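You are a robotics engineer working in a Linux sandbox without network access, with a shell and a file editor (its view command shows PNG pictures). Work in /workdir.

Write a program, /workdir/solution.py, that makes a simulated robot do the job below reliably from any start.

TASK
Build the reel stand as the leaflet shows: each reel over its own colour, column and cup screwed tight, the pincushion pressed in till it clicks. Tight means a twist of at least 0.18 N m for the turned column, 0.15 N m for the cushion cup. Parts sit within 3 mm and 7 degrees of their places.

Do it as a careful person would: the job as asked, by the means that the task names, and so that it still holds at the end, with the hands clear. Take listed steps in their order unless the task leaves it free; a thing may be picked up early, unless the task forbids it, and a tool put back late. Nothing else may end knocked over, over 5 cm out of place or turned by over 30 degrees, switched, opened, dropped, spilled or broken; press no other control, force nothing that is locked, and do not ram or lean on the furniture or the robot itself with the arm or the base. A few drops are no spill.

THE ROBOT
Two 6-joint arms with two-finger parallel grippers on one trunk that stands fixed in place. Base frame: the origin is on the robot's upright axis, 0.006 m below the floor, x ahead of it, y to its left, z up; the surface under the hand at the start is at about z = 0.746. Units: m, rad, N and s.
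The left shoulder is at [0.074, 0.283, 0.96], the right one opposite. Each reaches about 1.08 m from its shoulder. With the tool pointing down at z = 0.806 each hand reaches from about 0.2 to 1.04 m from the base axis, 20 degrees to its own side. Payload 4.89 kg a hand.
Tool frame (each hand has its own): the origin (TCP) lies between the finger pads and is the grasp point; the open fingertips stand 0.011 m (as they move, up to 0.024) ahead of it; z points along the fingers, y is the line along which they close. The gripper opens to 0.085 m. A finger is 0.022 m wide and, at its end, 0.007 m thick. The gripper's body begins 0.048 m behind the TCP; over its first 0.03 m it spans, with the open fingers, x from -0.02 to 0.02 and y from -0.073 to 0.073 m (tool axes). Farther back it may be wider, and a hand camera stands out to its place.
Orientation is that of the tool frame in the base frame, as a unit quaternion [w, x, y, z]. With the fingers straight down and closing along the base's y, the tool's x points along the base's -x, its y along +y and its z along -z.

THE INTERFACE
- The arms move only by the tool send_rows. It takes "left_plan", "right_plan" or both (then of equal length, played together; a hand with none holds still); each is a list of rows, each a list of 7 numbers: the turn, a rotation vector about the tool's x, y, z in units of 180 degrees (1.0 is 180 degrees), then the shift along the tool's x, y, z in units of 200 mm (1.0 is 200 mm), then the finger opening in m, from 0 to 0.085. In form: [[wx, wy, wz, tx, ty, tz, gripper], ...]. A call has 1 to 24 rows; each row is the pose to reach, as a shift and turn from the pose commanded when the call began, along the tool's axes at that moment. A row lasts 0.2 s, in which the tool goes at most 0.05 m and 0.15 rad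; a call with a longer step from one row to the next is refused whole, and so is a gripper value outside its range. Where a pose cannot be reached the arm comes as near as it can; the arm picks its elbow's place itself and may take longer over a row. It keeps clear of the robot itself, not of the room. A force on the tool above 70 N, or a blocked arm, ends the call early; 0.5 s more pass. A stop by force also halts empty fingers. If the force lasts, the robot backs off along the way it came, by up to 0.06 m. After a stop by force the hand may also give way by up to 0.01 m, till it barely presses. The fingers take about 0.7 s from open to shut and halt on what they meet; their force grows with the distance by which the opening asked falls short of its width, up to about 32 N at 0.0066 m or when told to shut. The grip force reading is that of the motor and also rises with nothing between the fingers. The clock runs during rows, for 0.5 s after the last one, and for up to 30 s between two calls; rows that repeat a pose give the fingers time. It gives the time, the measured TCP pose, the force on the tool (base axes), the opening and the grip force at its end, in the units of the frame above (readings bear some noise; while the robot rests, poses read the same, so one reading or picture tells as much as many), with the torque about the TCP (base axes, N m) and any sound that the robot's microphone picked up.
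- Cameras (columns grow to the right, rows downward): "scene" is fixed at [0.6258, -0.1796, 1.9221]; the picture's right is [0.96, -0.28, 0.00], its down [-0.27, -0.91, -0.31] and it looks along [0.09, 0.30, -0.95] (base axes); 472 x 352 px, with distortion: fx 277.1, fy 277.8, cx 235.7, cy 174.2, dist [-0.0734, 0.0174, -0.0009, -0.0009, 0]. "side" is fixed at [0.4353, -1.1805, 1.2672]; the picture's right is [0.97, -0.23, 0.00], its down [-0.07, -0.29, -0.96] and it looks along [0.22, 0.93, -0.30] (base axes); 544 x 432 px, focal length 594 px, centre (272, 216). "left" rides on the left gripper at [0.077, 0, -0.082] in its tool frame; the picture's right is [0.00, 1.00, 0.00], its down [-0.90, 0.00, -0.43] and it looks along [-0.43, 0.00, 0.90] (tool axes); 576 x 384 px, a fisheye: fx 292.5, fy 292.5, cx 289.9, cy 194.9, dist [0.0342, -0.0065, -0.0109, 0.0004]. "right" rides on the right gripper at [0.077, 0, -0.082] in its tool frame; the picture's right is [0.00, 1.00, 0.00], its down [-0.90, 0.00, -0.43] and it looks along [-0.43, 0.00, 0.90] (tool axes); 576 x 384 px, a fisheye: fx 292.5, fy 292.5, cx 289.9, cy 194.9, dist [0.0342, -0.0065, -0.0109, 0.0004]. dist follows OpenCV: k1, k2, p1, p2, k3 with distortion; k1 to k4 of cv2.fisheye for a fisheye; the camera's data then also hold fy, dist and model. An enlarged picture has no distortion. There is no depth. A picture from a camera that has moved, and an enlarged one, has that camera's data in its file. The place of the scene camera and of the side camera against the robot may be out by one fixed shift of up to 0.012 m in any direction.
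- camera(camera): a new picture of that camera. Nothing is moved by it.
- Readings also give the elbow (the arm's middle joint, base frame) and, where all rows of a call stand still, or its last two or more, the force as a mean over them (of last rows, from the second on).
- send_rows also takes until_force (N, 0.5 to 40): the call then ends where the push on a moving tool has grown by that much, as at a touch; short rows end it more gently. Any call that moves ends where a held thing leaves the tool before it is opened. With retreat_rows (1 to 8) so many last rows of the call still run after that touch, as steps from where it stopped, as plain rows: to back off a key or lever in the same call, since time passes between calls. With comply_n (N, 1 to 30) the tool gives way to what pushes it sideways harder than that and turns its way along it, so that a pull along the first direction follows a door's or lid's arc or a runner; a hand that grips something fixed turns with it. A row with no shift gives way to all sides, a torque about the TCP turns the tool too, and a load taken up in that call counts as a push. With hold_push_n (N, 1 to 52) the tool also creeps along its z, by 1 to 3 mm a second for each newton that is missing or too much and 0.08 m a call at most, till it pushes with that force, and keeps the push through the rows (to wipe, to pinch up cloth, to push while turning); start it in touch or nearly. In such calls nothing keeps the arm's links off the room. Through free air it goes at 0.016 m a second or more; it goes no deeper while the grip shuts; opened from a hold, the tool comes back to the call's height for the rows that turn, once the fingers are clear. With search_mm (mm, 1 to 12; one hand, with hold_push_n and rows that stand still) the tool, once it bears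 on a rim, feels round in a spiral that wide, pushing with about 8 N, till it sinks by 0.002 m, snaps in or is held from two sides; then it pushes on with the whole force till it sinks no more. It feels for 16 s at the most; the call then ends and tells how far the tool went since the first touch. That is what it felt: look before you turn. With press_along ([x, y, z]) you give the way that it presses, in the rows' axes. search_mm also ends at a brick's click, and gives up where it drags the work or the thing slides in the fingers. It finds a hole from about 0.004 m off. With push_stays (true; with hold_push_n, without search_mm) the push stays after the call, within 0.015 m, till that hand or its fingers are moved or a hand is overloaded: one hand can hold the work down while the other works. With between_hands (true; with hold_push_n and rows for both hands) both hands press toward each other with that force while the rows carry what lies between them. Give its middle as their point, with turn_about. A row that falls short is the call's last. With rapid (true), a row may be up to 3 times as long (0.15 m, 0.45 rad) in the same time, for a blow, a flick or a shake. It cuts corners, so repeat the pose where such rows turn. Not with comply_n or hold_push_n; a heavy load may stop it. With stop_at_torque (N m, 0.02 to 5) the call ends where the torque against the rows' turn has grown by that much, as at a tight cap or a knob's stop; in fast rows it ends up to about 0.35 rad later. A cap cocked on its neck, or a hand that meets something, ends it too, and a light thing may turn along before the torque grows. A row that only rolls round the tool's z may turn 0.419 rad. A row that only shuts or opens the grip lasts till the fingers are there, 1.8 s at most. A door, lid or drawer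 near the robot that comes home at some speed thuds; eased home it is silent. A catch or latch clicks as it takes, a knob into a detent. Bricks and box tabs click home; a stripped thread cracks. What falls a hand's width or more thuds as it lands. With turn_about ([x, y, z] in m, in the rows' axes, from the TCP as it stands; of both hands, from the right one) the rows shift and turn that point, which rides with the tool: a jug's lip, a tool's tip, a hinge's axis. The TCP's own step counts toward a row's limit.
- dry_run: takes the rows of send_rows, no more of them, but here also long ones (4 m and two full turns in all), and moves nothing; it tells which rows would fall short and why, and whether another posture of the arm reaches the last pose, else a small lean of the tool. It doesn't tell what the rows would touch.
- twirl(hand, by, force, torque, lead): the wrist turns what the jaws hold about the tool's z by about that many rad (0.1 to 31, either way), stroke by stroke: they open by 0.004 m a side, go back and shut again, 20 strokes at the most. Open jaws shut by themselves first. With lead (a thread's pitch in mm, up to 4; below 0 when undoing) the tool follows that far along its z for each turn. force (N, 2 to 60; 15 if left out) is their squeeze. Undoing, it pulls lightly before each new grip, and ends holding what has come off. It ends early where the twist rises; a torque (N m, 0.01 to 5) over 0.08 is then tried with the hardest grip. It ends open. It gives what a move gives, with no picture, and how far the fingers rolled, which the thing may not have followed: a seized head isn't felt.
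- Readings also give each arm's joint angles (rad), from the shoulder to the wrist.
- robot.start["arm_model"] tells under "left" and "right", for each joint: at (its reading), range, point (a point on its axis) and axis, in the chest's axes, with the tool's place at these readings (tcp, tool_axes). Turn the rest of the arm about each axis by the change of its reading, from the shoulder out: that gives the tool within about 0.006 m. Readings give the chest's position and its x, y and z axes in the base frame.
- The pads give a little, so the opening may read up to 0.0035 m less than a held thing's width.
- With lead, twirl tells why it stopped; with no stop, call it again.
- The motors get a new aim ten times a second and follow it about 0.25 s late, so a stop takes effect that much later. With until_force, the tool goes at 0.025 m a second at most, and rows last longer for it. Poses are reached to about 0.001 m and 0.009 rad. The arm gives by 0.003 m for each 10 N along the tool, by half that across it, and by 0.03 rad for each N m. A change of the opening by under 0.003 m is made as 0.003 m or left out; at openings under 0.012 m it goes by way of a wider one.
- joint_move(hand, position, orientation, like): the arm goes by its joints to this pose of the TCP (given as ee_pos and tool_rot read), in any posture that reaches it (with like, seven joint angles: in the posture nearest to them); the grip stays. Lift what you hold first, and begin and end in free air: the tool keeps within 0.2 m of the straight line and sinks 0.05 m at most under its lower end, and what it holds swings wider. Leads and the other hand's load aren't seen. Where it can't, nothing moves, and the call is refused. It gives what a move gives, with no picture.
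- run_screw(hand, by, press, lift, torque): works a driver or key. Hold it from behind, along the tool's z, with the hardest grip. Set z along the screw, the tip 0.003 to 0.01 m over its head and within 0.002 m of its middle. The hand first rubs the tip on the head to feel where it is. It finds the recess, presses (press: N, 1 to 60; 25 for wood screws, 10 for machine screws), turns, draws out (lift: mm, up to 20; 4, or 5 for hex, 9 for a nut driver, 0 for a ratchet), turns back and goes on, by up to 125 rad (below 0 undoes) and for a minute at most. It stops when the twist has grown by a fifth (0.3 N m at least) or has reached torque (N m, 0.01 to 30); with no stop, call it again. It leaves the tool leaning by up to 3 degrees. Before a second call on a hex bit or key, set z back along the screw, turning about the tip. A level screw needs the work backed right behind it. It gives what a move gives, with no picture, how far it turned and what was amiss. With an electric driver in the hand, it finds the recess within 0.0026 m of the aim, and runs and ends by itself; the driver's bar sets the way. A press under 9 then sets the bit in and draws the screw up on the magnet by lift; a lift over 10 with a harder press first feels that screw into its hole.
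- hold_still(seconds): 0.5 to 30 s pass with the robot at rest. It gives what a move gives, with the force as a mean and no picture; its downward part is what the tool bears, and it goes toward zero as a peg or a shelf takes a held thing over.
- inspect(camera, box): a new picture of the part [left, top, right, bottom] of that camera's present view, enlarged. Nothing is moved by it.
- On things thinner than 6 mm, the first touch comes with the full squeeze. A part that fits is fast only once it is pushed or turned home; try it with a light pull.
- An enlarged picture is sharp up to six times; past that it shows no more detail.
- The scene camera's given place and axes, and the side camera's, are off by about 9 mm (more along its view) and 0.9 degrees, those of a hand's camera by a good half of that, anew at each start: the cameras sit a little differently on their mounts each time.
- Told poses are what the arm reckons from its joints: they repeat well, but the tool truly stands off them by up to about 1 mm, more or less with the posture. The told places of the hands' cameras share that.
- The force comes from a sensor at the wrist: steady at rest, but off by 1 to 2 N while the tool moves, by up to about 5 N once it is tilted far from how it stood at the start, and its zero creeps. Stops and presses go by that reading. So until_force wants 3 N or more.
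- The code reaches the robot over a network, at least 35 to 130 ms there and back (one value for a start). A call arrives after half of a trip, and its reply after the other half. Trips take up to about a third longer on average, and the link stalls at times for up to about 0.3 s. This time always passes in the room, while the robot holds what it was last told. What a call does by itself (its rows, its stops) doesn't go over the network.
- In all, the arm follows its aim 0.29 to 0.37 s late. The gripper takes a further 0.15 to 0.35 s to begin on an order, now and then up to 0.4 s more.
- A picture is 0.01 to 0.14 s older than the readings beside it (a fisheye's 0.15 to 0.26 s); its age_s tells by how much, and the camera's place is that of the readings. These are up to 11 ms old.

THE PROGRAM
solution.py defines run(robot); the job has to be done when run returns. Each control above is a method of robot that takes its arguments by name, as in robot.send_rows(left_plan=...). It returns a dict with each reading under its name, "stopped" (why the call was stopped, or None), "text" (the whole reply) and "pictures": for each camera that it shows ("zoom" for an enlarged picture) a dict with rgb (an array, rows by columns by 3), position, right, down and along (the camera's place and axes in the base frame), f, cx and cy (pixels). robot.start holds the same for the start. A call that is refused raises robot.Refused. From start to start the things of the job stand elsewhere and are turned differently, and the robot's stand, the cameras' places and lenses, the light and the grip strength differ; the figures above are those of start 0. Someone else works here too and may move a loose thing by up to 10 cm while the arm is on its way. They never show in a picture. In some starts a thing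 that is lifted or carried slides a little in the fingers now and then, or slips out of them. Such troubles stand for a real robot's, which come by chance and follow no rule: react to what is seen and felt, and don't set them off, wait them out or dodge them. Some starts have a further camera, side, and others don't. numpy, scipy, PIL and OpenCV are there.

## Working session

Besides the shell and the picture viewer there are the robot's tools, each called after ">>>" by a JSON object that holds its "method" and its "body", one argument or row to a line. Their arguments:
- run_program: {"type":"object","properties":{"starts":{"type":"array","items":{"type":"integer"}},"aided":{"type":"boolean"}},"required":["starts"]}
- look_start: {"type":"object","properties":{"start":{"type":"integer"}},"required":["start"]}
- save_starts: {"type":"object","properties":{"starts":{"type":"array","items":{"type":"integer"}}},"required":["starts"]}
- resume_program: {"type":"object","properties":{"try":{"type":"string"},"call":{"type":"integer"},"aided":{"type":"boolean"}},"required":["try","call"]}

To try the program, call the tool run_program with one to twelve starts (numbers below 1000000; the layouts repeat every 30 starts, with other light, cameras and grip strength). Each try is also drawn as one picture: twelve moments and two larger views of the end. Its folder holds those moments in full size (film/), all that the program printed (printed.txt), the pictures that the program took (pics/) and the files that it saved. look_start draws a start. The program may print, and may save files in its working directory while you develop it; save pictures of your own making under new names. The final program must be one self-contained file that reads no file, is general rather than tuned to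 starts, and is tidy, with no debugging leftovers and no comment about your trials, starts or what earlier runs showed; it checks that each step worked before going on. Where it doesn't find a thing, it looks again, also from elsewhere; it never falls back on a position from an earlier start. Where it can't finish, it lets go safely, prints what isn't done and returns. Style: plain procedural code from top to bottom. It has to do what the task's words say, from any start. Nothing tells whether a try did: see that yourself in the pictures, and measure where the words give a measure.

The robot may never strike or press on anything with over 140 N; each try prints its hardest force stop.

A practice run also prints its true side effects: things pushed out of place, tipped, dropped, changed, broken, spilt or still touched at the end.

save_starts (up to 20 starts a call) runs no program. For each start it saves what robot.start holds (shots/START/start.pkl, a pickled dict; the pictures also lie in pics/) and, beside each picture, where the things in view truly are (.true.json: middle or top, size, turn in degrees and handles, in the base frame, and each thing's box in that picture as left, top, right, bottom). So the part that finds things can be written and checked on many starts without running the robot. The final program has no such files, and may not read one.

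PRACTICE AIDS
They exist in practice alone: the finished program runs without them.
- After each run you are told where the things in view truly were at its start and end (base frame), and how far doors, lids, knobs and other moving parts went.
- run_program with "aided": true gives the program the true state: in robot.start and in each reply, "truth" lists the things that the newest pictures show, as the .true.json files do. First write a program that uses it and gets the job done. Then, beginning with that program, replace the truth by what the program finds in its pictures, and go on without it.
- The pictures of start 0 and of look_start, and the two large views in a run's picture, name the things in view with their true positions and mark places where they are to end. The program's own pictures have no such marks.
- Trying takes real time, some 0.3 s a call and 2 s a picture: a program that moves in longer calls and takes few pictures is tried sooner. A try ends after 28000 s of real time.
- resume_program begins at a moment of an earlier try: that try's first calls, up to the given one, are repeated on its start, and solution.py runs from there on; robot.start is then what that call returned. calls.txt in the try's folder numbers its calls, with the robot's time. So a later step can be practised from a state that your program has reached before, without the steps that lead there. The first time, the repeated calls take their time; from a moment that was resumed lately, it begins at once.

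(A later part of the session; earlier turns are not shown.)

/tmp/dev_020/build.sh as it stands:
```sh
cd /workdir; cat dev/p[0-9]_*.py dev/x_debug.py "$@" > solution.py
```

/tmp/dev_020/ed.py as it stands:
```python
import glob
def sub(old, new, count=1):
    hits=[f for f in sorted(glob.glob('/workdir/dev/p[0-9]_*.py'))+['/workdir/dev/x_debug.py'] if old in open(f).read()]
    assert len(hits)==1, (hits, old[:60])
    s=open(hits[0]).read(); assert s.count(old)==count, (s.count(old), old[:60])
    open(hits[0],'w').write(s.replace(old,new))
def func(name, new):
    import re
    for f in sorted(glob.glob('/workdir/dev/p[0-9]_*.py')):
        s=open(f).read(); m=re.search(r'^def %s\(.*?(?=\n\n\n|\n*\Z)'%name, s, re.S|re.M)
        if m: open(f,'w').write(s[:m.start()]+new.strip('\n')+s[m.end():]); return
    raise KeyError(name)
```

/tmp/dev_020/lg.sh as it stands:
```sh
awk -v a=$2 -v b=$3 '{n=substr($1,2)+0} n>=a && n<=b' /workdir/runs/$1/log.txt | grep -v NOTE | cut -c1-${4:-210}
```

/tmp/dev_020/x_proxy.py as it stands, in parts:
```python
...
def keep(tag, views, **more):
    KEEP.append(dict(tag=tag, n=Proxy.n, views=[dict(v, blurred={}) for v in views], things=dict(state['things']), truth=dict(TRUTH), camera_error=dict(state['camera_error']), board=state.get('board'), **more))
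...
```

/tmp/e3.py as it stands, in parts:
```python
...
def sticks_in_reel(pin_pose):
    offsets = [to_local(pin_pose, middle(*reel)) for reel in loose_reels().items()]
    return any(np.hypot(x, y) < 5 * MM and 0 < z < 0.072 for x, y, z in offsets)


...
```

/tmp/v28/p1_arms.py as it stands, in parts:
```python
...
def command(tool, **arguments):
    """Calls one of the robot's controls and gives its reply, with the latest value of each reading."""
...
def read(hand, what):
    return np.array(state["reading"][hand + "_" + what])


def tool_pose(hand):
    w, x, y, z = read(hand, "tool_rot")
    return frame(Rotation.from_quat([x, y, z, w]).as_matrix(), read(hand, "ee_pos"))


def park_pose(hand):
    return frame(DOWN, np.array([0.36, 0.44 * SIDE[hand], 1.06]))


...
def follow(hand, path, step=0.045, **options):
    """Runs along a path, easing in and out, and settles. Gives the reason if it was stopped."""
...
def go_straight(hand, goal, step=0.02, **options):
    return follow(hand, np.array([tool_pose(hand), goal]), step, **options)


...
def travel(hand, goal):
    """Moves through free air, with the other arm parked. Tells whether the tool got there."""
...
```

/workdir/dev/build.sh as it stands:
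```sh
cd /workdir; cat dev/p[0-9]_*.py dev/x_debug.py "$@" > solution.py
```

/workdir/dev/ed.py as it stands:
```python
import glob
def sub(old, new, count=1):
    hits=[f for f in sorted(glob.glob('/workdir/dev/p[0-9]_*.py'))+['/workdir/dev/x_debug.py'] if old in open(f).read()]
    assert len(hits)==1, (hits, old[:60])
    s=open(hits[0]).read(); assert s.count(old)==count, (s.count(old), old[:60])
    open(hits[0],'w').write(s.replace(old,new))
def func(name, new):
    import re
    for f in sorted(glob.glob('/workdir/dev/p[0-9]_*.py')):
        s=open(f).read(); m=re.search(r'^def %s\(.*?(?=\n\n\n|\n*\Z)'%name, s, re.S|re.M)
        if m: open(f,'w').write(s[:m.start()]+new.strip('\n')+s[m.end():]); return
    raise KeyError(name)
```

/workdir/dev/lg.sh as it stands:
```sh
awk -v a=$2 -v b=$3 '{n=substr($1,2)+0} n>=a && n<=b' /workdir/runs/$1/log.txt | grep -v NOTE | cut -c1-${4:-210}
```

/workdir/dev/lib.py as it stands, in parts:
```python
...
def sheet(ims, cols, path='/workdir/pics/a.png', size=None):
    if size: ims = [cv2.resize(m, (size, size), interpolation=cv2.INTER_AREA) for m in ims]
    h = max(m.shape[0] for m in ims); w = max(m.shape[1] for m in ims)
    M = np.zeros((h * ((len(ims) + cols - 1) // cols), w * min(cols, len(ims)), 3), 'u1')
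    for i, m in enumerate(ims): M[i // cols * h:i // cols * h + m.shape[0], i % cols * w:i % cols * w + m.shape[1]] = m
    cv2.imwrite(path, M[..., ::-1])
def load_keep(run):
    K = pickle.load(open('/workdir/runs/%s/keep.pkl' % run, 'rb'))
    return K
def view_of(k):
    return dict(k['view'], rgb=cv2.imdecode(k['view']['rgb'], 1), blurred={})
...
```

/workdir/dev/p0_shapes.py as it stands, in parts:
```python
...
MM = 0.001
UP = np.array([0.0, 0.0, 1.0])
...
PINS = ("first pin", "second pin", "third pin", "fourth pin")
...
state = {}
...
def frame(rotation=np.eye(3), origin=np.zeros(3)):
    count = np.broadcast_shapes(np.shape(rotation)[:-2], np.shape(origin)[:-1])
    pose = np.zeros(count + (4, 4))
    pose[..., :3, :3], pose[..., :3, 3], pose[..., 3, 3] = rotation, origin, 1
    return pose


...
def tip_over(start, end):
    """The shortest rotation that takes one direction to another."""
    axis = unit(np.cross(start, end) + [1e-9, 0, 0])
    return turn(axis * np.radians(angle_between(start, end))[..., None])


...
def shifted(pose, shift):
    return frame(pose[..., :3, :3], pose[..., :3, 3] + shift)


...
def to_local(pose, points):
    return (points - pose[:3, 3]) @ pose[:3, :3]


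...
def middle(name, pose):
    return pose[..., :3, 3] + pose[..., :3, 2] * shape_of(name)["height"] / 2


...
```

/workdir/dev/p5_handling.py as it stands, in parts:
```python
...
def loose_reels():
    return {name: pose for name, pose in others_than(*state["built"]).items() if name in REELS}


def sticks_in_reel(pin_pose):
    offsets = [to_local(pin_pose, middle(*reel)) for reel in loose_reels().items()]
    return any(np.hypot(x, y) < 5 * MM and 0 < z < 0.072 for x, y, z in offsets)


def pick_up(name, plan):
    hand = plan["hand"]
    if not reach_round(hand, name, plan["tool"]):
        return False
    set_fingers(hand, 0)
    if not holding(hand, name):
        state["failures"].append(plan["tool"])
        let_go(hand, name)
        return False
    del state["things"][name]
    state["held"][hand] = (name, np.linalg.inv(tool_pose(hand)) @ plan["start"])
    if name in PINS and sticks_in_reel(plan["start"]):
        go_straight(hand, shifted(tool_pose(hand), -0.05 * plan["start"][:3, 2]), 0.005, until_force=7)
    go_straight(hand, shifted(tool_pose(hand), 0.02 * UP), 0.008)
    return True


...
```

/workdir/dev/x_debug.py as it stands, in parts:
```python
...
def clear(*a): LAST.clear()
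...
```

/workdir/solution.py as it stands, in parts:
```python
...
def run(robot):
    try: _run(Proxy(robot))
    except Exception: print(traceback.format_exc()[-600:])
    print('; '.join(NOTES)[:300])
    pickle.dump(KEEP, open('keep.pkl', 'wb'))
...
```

```bash
cd /workdir && bash dev/lg.sh 035_start250 224 240 220; bash dev/lg.sh 035_start250 396 412 220; ls runs/035_start250/pics | sed -n '1p;$p'; python3 - <<'EOF'
exec(open('/workdir/dev/lib.py').read())
K=load_keep('035_start250')
sheet([view_of(k)['rgb'] for k in K if 220<=k['n']<=236 or 245<=k['n']<=248 or 392<=k['n']<=402 or 418<=k['n']<=422],4,size=330)
EOF
```

```text
[227 1638]       send_ 7 p [877.2 122.  775.3] F [ 0.3  3.4 -0.6] o 0.0172  
[227 1638]   reach True ['0.63'] [ 0.4 -0.1 -0. ]
[229 1643]       send_ 7 p [892.8 148.1 773.8] F [-0.2  4.2  0. ] o 0.006  right hand out of reach, approached as far as the arm can: row 8 (row 8: joint 3 at its end (1 is at the shoulder); short by 0.006 m and 0.0 rad)
[232 1646]   hold True 0.27 0.39 0 o 0.006 moved [ 0.3 -0.1  0.2] 3.1 at [880. 133. 772.] err [ 1.1  1.7 -1. ] tilt 84.4/84
[235 1651]   hold True 0.16 0.32 0 o 0.006 moved [0. 0. 0.] 0.0 at [ 641. -106.  763.] err [ 0.6 -0.7 -0.5] tilt 94.8/95
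[237 1656]       send_ 6 p [ 658.  -105.5  769.9] F [3.3 2.3 0.2] o 0.006 STOP touch
[237 1656]   lower True [ 0.8 -0.3 -1.4]
[397 2014]       send_ 7 p [ 637.7 -106.1  773.4] F [ 1.9  1.5 -1.6] o 0.018  
[397 2014]   reach True ['0.69'] [-0.4  0.3 -0.1]
[399 2018]       send_ 7 p [ 646.  -106.1  772.3] F [ 3.5  2.6 -0.7] o 0.006 STOP touch
[402 2021]   hold True 0.39 0.49 0 o 0.006 moved [ 0.4 -0.1 -0.3] 3.9 at [ 646. -107.  769.] err [-0.6 -0.6 -0.6] tilt 80.1/80
[405 2027]   hold True 0.55 0.55 0 o 0.006 moved [ 0.8  0.3 -0.6] 0.3 at [763.  91. 828.] err [-0.9  1.3 -0.6] tilt 0.4/0
[407 2032]       send_ 6 p [770.2  71.5 813.5] F [-1.5  5.5 -1.6] o 0.006 STOP touch
[409 2035]       send_ 6 p [771.   69.5 816.1] F [-1.4  4.9 -0.6] o 0.006 STOP touch
[411 2039]       send_ 6 p [769.8  73.  807.1] F [-1.9  4.8 -0.3] o 0.006 STOP touch
[411 2039]   lower True [-0.5  1.9  1.1]
478_zoom.json
927_zoom.png
```

View /workdir/pics/a.png

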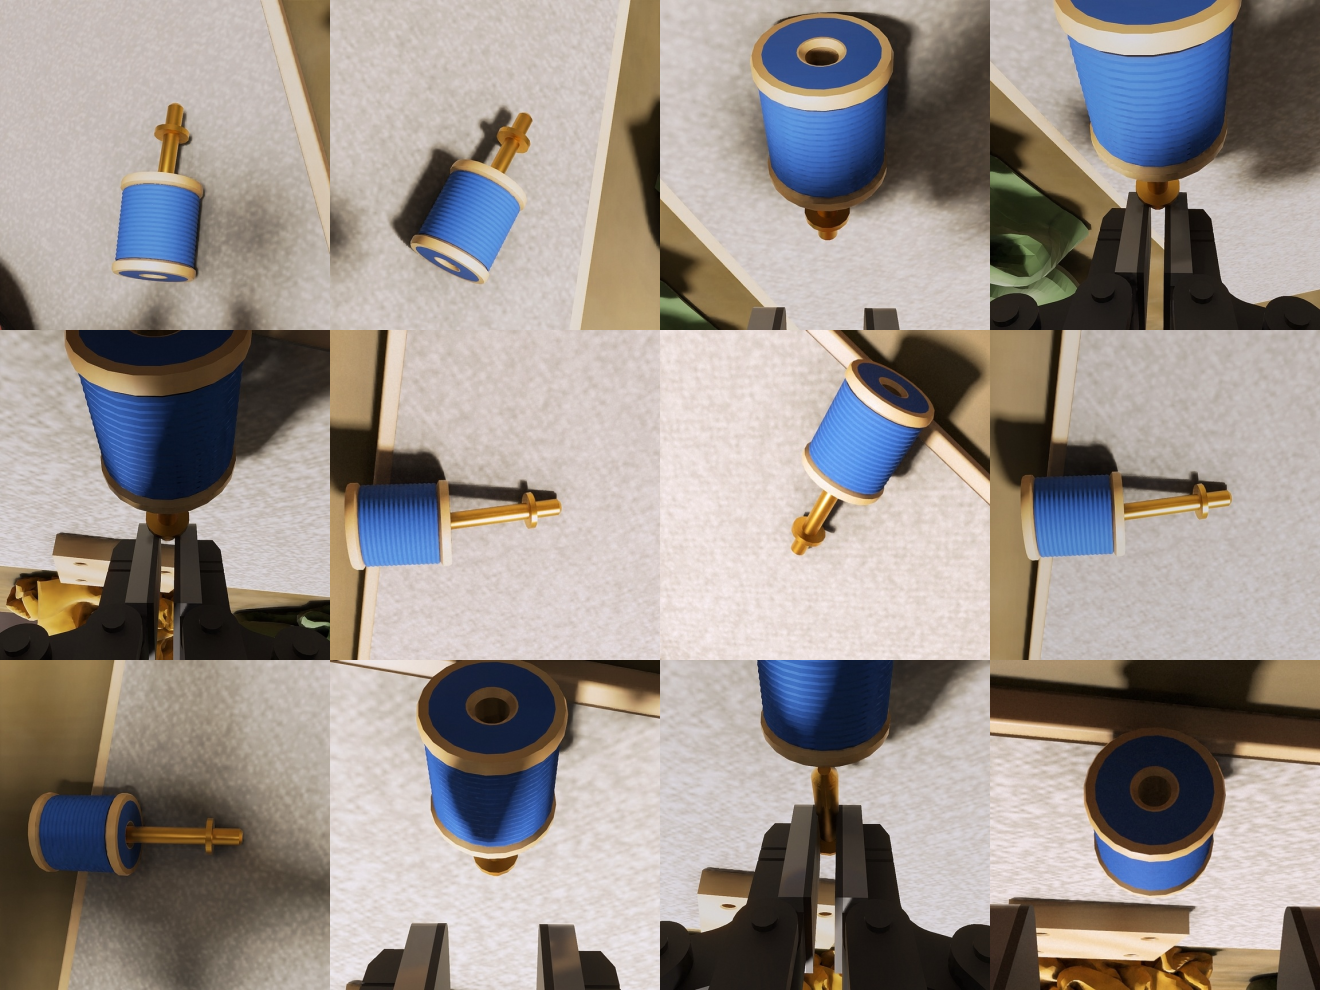

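```bash
cd /workdir && wc -l runs/035_start250/calls.txt && sed -n '643,648p' runs/035_start250/calls.txt && cat > /tmp/e4.py <<'EOF'
exec(open('/workdir/dev/ed.py').read())
func('sticks_in_reel','''
def draw_out(hand, pin):
    """Draws the held pin out of a reel that it sticks in, bearing on the bore so that the reel stays."""
    for name, reel in loose_reels().items():
        x, y, z = to_local(pin, middle(name, reel))
        if np.hypot(x, y) < 8 * MM and 0 < z < 0.072:
            axis = reel[:3, 2] * np.sign(reel[:3, 2] @ pin[:3, 2])
            in_line = frame(tip_over(pin[:3, 2], axis) @ pin[:3, :3], middle(name, reel) - z * axis - 1.5 * MM * UP)
            way = np.array([pin, in_line, shifted(in_line, (z - 0.078) * axis)])
            follow(hand, way @ np.linalg.inv(pin) @ tool_pose(hand), 0.003, until_force=15)
''')
sub('''    if name in PINS and sticks_in_reel(plan["start"]):
        go_straight(hand, shifted(tool_pose(hand), -0.05 * plan["start"][:3, 2]), 0.005, until_force=7)
''','''    if name in PINS:
        draw_out(hand, plan["start"])
''')
EOF
python3 /tmp/e4.py; cat > dev/mkres.py <<'EOF'
# usage: mkres.py run n 'code'  -> harness that restores the snapshot taken at the first picture after call n
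import pickle,glob,sys,zlib,base64
run,n,code=sys.argv[1],int(sys.argv[2]),sys.argv[3]
K=pickle.load(open('/workdir/runs/%s/keep.pkl'%run,'rb')); s=dict([k for k in K if k['n']>=n][0]['state'])
s['lens']=pickle.load(open(glob.glob('/workdir/runs/%s/state*.pkl'%run)[0],'rb'))['lens']
for h in s['lens']: s['lens'][h]=dict(s['lens'][h],rgb=s['lens'][h]['rgb']*0,blurred={})
print('S=pickle.loads(__import__("zlib").decompress(__import__("base64").b64decode(%r)))'%base64.b64encode(zlib.compress(pickle.dumps(s))))
print('''
def _run(robot):
    state.clear(); state.update(S, robot=robot, reading=robot.start); command('hold_still', seconds=0.5)
    print(%s)
    travel(state["working"], park_pose(state["working"]))
'''%code)
EOF
python3 dev/mkres.py 035_start250 219 'add_part("first pin"), add_part("blue reel")' > /tmp/x_res.py; bash dev/build.sh /tmp/x_res.py
```

```text
866 runs/035_start250/calls.txt
643 1607.0 s inspect
644 1611.2 s send_rows
645 1611.5 s inspect
646 1615.8 s send_rows
647 1615.9 s inspect
648 1623.7 s send_rows
```

>>> {"method": "resume_program", "body": {
  "try": "035_start250",
  "call": 647,
  "aided": true
}}

```text
start 250: the program ran to its end; ended at 1866 s after 114 calls; force stops 0; side effects: none; picture: runs/036_start250/film.png
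truly, at the start (base frame, m): iron foot middle [0.755, 0.086, 0.777], turned 151.0 degrees; brass washer middle [0.678, -0.044, 0.745], turned -40.0 degrees; reel tier middle [0.872, 0.345, 0.755], turned -102.0 degrees; button dish middle [0.74, 0.356, 0.747], turned -125.0 degrees; reel pin middle [0.78, -0.11, 0.77], turned -102.0 degrees; cotton reel middle [0.682, -0.283, 0.758], turned 2.0 degrees; reel pin middle [0.829, -0.121, 0.77], turned -102.0 degrees; cotton reel middle [0.548, -0.243, 0.748], turned 101.0 degrees; reel pin middle [0.769, -0.159, 0.77], turned -102.0 degrees; cotton reel middle [0.708, -0.355, 0.758], turned -158.0 degrees; reel pin middle [0.818, -0.17, 0.77], turned -102.0 degrees; cotton reel middle [0.628, -0.29, 0.758], turned -145.0 degrees; turned column middle [0.814, 0.194, 0.755], turned -171.0 degrees; cushion cup middle [0.761, 0.501, 0.749], turned 127.0 degrees; velvet pincushion middle [0.768, -0.221, 0.759], turned 151.0 degrees; grey work board middle [0.768, 0.051, 0.742], turned -102.0 degrees
truly, at the end (base frame, m): iron foot middle [0.712, 0.078, 0.777], turned 151.0 degrees; reel tier middle [0.713, 0.078, 0.786], turned -120.0 degrees; button dish middle [0.712, 0.078, 0.872], turned -160.0 degrees; reel pin middle [0.763, 0.092, 0.802], turned -163.0 degrees; cotton reel middle [0.7, 0.128, 0.804], turned 107.0 degrees; reel pin middle [0.662, 0.065, 0.802], turned -87.0 degrees; cotton reel middle [0.662, 0.064, 0.804], turned 145.0 degrees; reel pin middle [0.7, 0.128, 0.802], turned -47.0 degrees; cotton reel middle [0.726, 0.028, 0.804], turned -69.0 degrees; cotton reel middle [0.764, 0.093, 0.804], turned -81.0 degrees; turned column middle [0.712, 0.078, 0.84], turned 52.0 degrees; cushion cup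 middle [0.712, 0.078, 0.889], turned 68.0 degrees; velvet pincushion middle [0.712, 0.078, 0.916], turned 180.0 degrees
True True
notonstand pincushion@5; lowerfail first pin@23; lost first pin@24; lowerfail first pin@24; movefail first pin@26; unseen first pin@34; unseen first pin@38; notonstand pincushion@46; movefail first pin@52; notonstand pincushion@60; slid first pin 4 8@72; lowerfail first pin@72
```

```bash
cd /workdir && grep -v -E "NOTE|\] stand" runs/036_start250/log.txt | cut -c1-210;  python3 - <<'EOF'
exec(open('/workdir/dev/lib.py').read())
K=load_keep('036_start250')
ks=[k for k in K if 12<=k['n']<=22 or 39<=k['n']<=42 or 47<=k['n']<=56 or 62<=k['n']<=76]; print([k['n'] for k in ks])
sheet([view_of(k)['rgb'] for k in ks],5,size=280)
EOF
```

```text
[9 1637] examine first pin right 0.61 at [864. 107. 755.] err [-0.1 -0.1  0.2] tilt 87.0/86
[9 1637] move first pin right pitch 60 lean 28 pad [ 38.3 -19.5] to [ 668.8 -106.2  748.2] T95 entry 0
[13 1649]       send_ 7 p [876.4 122.9 776.2] F [ 0.7  3.7 -0.1] o 0.0168  
[13 1649]   reach True ['0.61'] [-0.2  0.8 -0.1]
[15 1654]       send_ 15 p [890.5 147.1 775.4] F [ 0.   3.6 -0.7] o 0.006  
[18 1657]   hold True 0.26 0.37 0 o 0.006 moved [0.2 0.6 1. ] 4.1 at [879. 132. 773.] err [ 0.6  1.4 -1. ] tilt 86.2/85
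[21 1663]   hold True 0.23 0.28 0 o 0.006 moved [-0.2 -0.2 -0.3] 1.4 at [ 641. -106.  761.] err [ 0.4  0.  -0.5] tilt 93.7/94
[23 1667]       send_ 6 p [ 657.5 -104.7  772.9] F [ 2.8  3.3 -0.8] o 0.0 STOP touch
[23 1667]   lower False [1.2 0.2 1.2]
[24 1668]   hold False  o 0.0 moved [0. 0. 0.] 0.0 at [ 642. -107.  747.] err [ 1.5 -2.5 -4.7] tilt 95.2/73
[24 1668]   lower False [ 0.5 -0.4  1.5]
[34 1684] examine first pin right 0.25 at [ 752. -144.  753.] err [112.2 -44.7   1.9] tilt 92.6/77
[38 1693] examine first pin right 0.16 at [585. -95. 747.] err [-54.8   3.5  -3.6] tilt 7.8/77
[42 1702] examine first pin right 0.33 at [640. -98. 749.] err [-0.1  0.8 -2.5] tilt 82.7/77
[42 1702] stock missing [] new firs[ -9 -17]T83
[50 1723] examine first pin right 0.34 at [639. -99. 751.] err [-0.6  0.2 -0.5] tilt 81.0/77
[50 1723] move first pin right pitch 50 lean 31 pad [ 0. -3.] to [762.2  91.2 774.8] T0 entry 0.01
[52 1731]   reach False ['0.14'] [-26.3   3.5  43.4]
[56 1737] stock missing [] new blue[-13 -18]T93
[64 1755] examine first pin right 0.60 at [640. -99. 751.] err [0.2 0.3 0.2] tilt 77.1/77
[64 1755] move first pin right pitch 50 lean 30 pad [ 18.7 -11. ] to [762.5  91.3 774.9] T0 entry 0.01
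[67 1764]       send_ 7 p [639.  -93.1 773.2] F [ 2.   1.8 -1.9] o 0.018  
[67 1764]   reach True ['0.69'] [-0.2 -0.1  0.5]
[69 1769]       send_ 15 p [654.  -93.7 772.1] F [ 2.3  2.9 -1.9] o 0.0056  
[72 1772]   hold True 0.30 0.59 0 o 0.0056 moved [ 2.5 -0.5 -3.4] 7.8 at [655. -99. 772.] err [-3.7 -0.3  0.7] tilt 79.1/80
[72 1772]   lower False [ -80.7 -193.1   -8.3]
[74 1774]   hold True 0.61 0.61 0 o 0.0056 moved [-0.4  0.   0.7] 0.2 at [656. -99. 772.] err [-3.  -0.4  0.5] tilt 79.2/80
[77 1779]   hold True 0.64 0.64 0 o 0.0056 moved [0.1 0.7 0.2] 0.2 at [763.  91. 828.] err [-0.4  0.3  1.9] tilt 0.4/1
[79 1783]       send_ 6 p [773.9  74.3 809.9] F [-1.7  3.6  0.1] o 0.0056 STOP touch
[79 1783]   lower True [0.2 0.6 2. ]
[94 1820] examine blue reel left 0.72 at [606. -95. 755.] err [-0.3 -0.3 -0.7] tilt 90.8/91
[94 1820] move blue reel left pitch 50 lean 41 pad [-0. -3.] to [762.3  91.2 787.1] T0 entry 0.042
[98 1831]       send_ 7 p [590.  -92.5 770.7] F [-1.2 -0.4 -2.4] o 0.0408  
[98 1831]   reach True ['0.87'] [-0.   0.3  0.7]
[102 1837]   hold True 0.81 0.83 0 o 0.0296 moved [-1.1  0.5  2. ] 3.5 at [608. -95. 775.] err [ 0.5 -0.1 -1.2] tilt 87.3/90
[105 1842]   hold True 0.89 0.89 0 o 0.0296 moved [ 0.5  0.3 -0.3] 0.6 at [762.  91. 861.] err [-0.8 -0.9 -0.6] tilt 0.6/2
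[107 1849]       send_ 6 p [772.4 100.7 821.2] F [-0.4 -0.1 -0.1] o 0.0296 STOP touch
[107 1849]   lower True [-0.2 -0.4 -0.9]
[12, 18, 21, 40, 42, 48, 50, 52, 54, 56, 62, 64, 66, 72, 74]
```

View /workdir/pics/a.png

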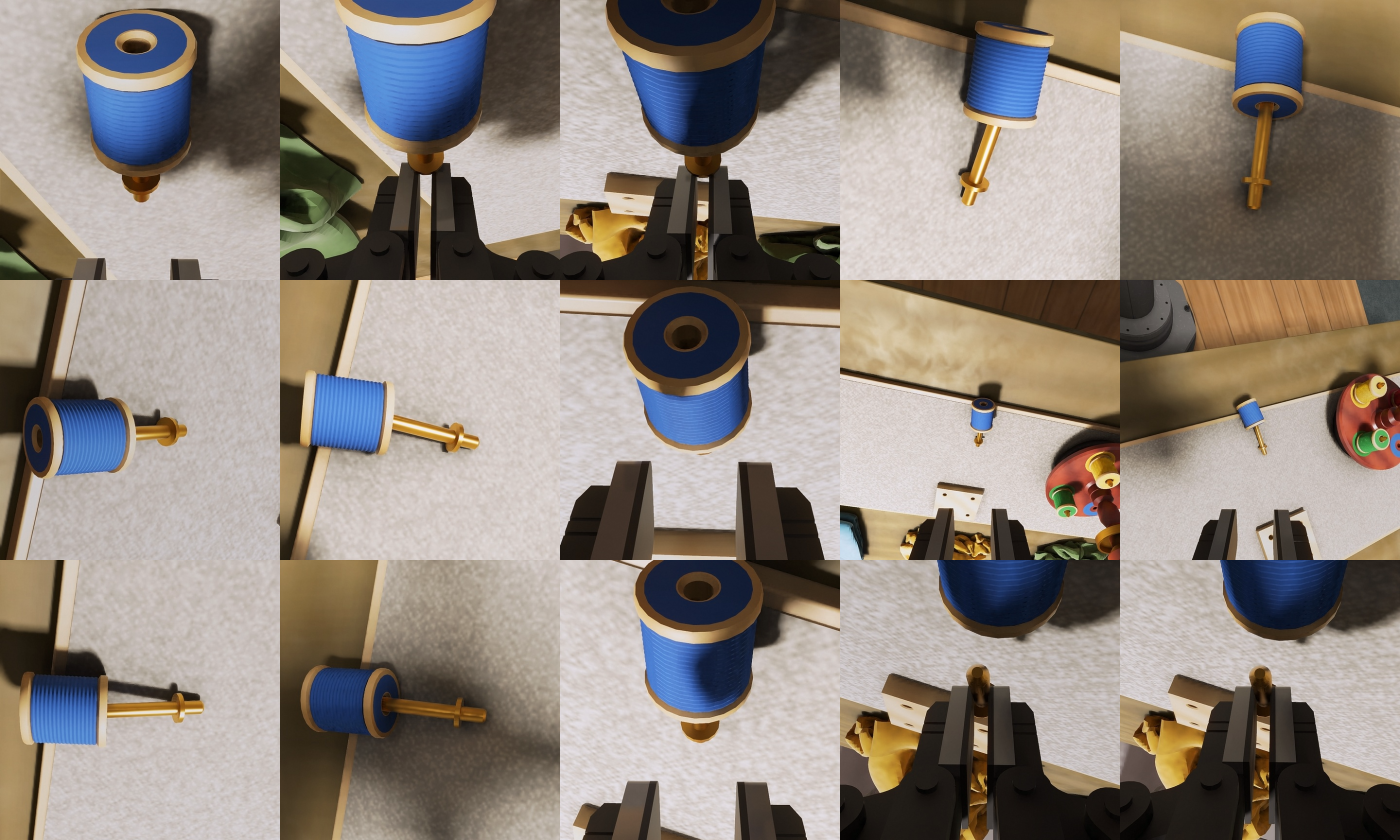

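```bash
cd /workdir && python3 - <<'EOF'
exec(open('/workdir/dev/ed.py').read())
sub('z * axis - 1.5 * MM * UP)','z * axis - 3 * MM * UP)')
EOF
python3 dev/mkres.py 035_start250 219 'examine("first pin", ["right"]), pick_up("first pin", plan_move("first pin", ["right"], goals_of("first pin", 1))), measure_hold("right"), TRUTH["reel"][-1]["centre"], 1/0' > /tmp/x_res.py; bash dev/build.sh /tmp/x_res.py; sed -i 's/print(traceback.format_exc()\[-600:\])/print(traceback.format_exc()[-100:])/' solution.py
```

```text
(no output)
```

>>> {"method": "resume_program", "body": {
  "try": "035_start250",
  "call": 647,
  "aided": true
}}

```text
start 250: the program ran to its end; ended at 1645 s after 14 calls; force stops 0; side effects: reels pin1 is still touched; picture: runs/037_start250/film.png
truly, at the start (base frame, m): iron foot middle [0.755, 0.086, 0.777], turned 151.0 degrees; brass washer middle [0.678, -0.044, 0.745], turned -40.0 degrees; reel tier middle [0.872, 0.345, 0.755], turned -102.0 degrees; button dish middle [0.74, 0.356, 0.747], turned -125.0 degrees; reel pin middle [0.78, -0.11, 0.77], turned -102.0 degrees; cotton reel middle [0.682, -0.283, 0.758], turned 2.0 degrees; reel pin middle [0.829, -0.121, 0.77], turned -102.0 degrees; cotton reel middle [0.548, -0.243, 0.748], turned 101.0 degrees; reel pin middle [0.769, -0.159, 0.77], turned -102.0 degrees; cotton reel middle [0.708, -0.355, 0.758], turned -158.0 degrees; reel pin middle [0.818, -0.17, 0.77], turned -102.0 degrees; cotton reel middle [0.628, -0.29, 0.758], turned -145.0 degrees; turned column middle [0.814, 0.194, 0.755], turned -171.0 degrees; cushion cup middle [0.761, 0.501, 0.749], turned 127.0 degrees; velvet pincushion middle [0.768, -0.221, 0.759], turned 151.0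 degrees; grey work board middle [0.768, 0.051, 0.742], turned -102.0 degrees
truly, at the end (base frame, m): iron foot middle [0.712, 0.078, 0.777], turned 151.0 degrees; reel tier middle [0.713, 0.078, 0.786], turned -120.0 degrees; button dish middle [0.712, 0.078, 0.872], turned -160.0 degrees; reel pin middle [0.879, 0.132, 0.775], turned -36.0 degrees; cotton reel middle [0.7, 0.128, 0.804], turned 107.0 degrees; cotton reel middle [0.662, 0.064, 0.804], turned 145.0 degrees; cotton reel middle [0.726, 0.028, 0.804], turned -69.0 degrees; cotton reel middle [0.854, 0.09, 0.756], turned -32.0 degrees; turned column middle [0.712, 0.078, 0.84], turned 52.0 degrees; cushion cup middle [0.712, 0.078, 0.889], turned 68.0 degrees; velvet pincushion middle [0.712, 0.078, 0.916], turned 180.0 degrees; grey work board middle [0.768, 0.051, 0.742], turned -102.0 degrees; green shorts middle [1.054, 0.113, 0.763], its own corners (two of the hem, then the upper outer ends) [[1.094, 0.064, 0.732], [1.097, 0.175, 0.732], [1.123, 0.187, 0.757], [1.135, 0.052, 0.736]], the middle of its top edge [1.081, 0.195, 0.776], 20% lying open; yellow long-sleeved top middle [0.987, -0.175, 0.759], its own corners (two of the hem, then the upper outer ends) [[0.937, -0.248, 0.733], [0.924, -0.101, 0.735], [1.002, -0.082, 0.74], [1.008, -0.177, 0.735]], the middle of its top edge [1.032, -0.157, 0.754], 18% lying open; reel stand leaflet middle [1.293, 0.314, 0.864], turned -102.0 degrees; green work board middle [0.89, 0.024, 0.377], turned -102.0 degrees
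                                                            ~^~
ZeroDivisionError: division by zero

slid first pin 4 5@14
```

```bash
cd /workdir && cut -c1-200 runs/037_start250/log.txt
```

```text
[5 1624] examine first pin right 0.61 at [864. 107. 753.] err [ 0.1  0.1 -1.6] tilt 86.8/86
[9 1636]       send_ 7 p [872.3 120.5 774.4] F [ 0.7  5.5 -0.7] o 0.0168  
[9 1636]   reach True ['0.57'] [ 0.1 -0.1  0.6]
[11 1642]       send_ 15 p [886.  144.4 774. ] F [ 0.8  5.5 -0.9] o 0.0124  
[14 1645]   hold True 0.45 0.67 0 o 0.0124 moved [ 0.1  0.  -4.5] 5.3 at [877. 130. 775.] err [-1.8 -2.4  0.2] tilt 85.2/86
[14 1645] NOTE slid first pin 4 5
```

```bash
cd /workdir && bash dev/build.sh
```

```text
(no output)
```

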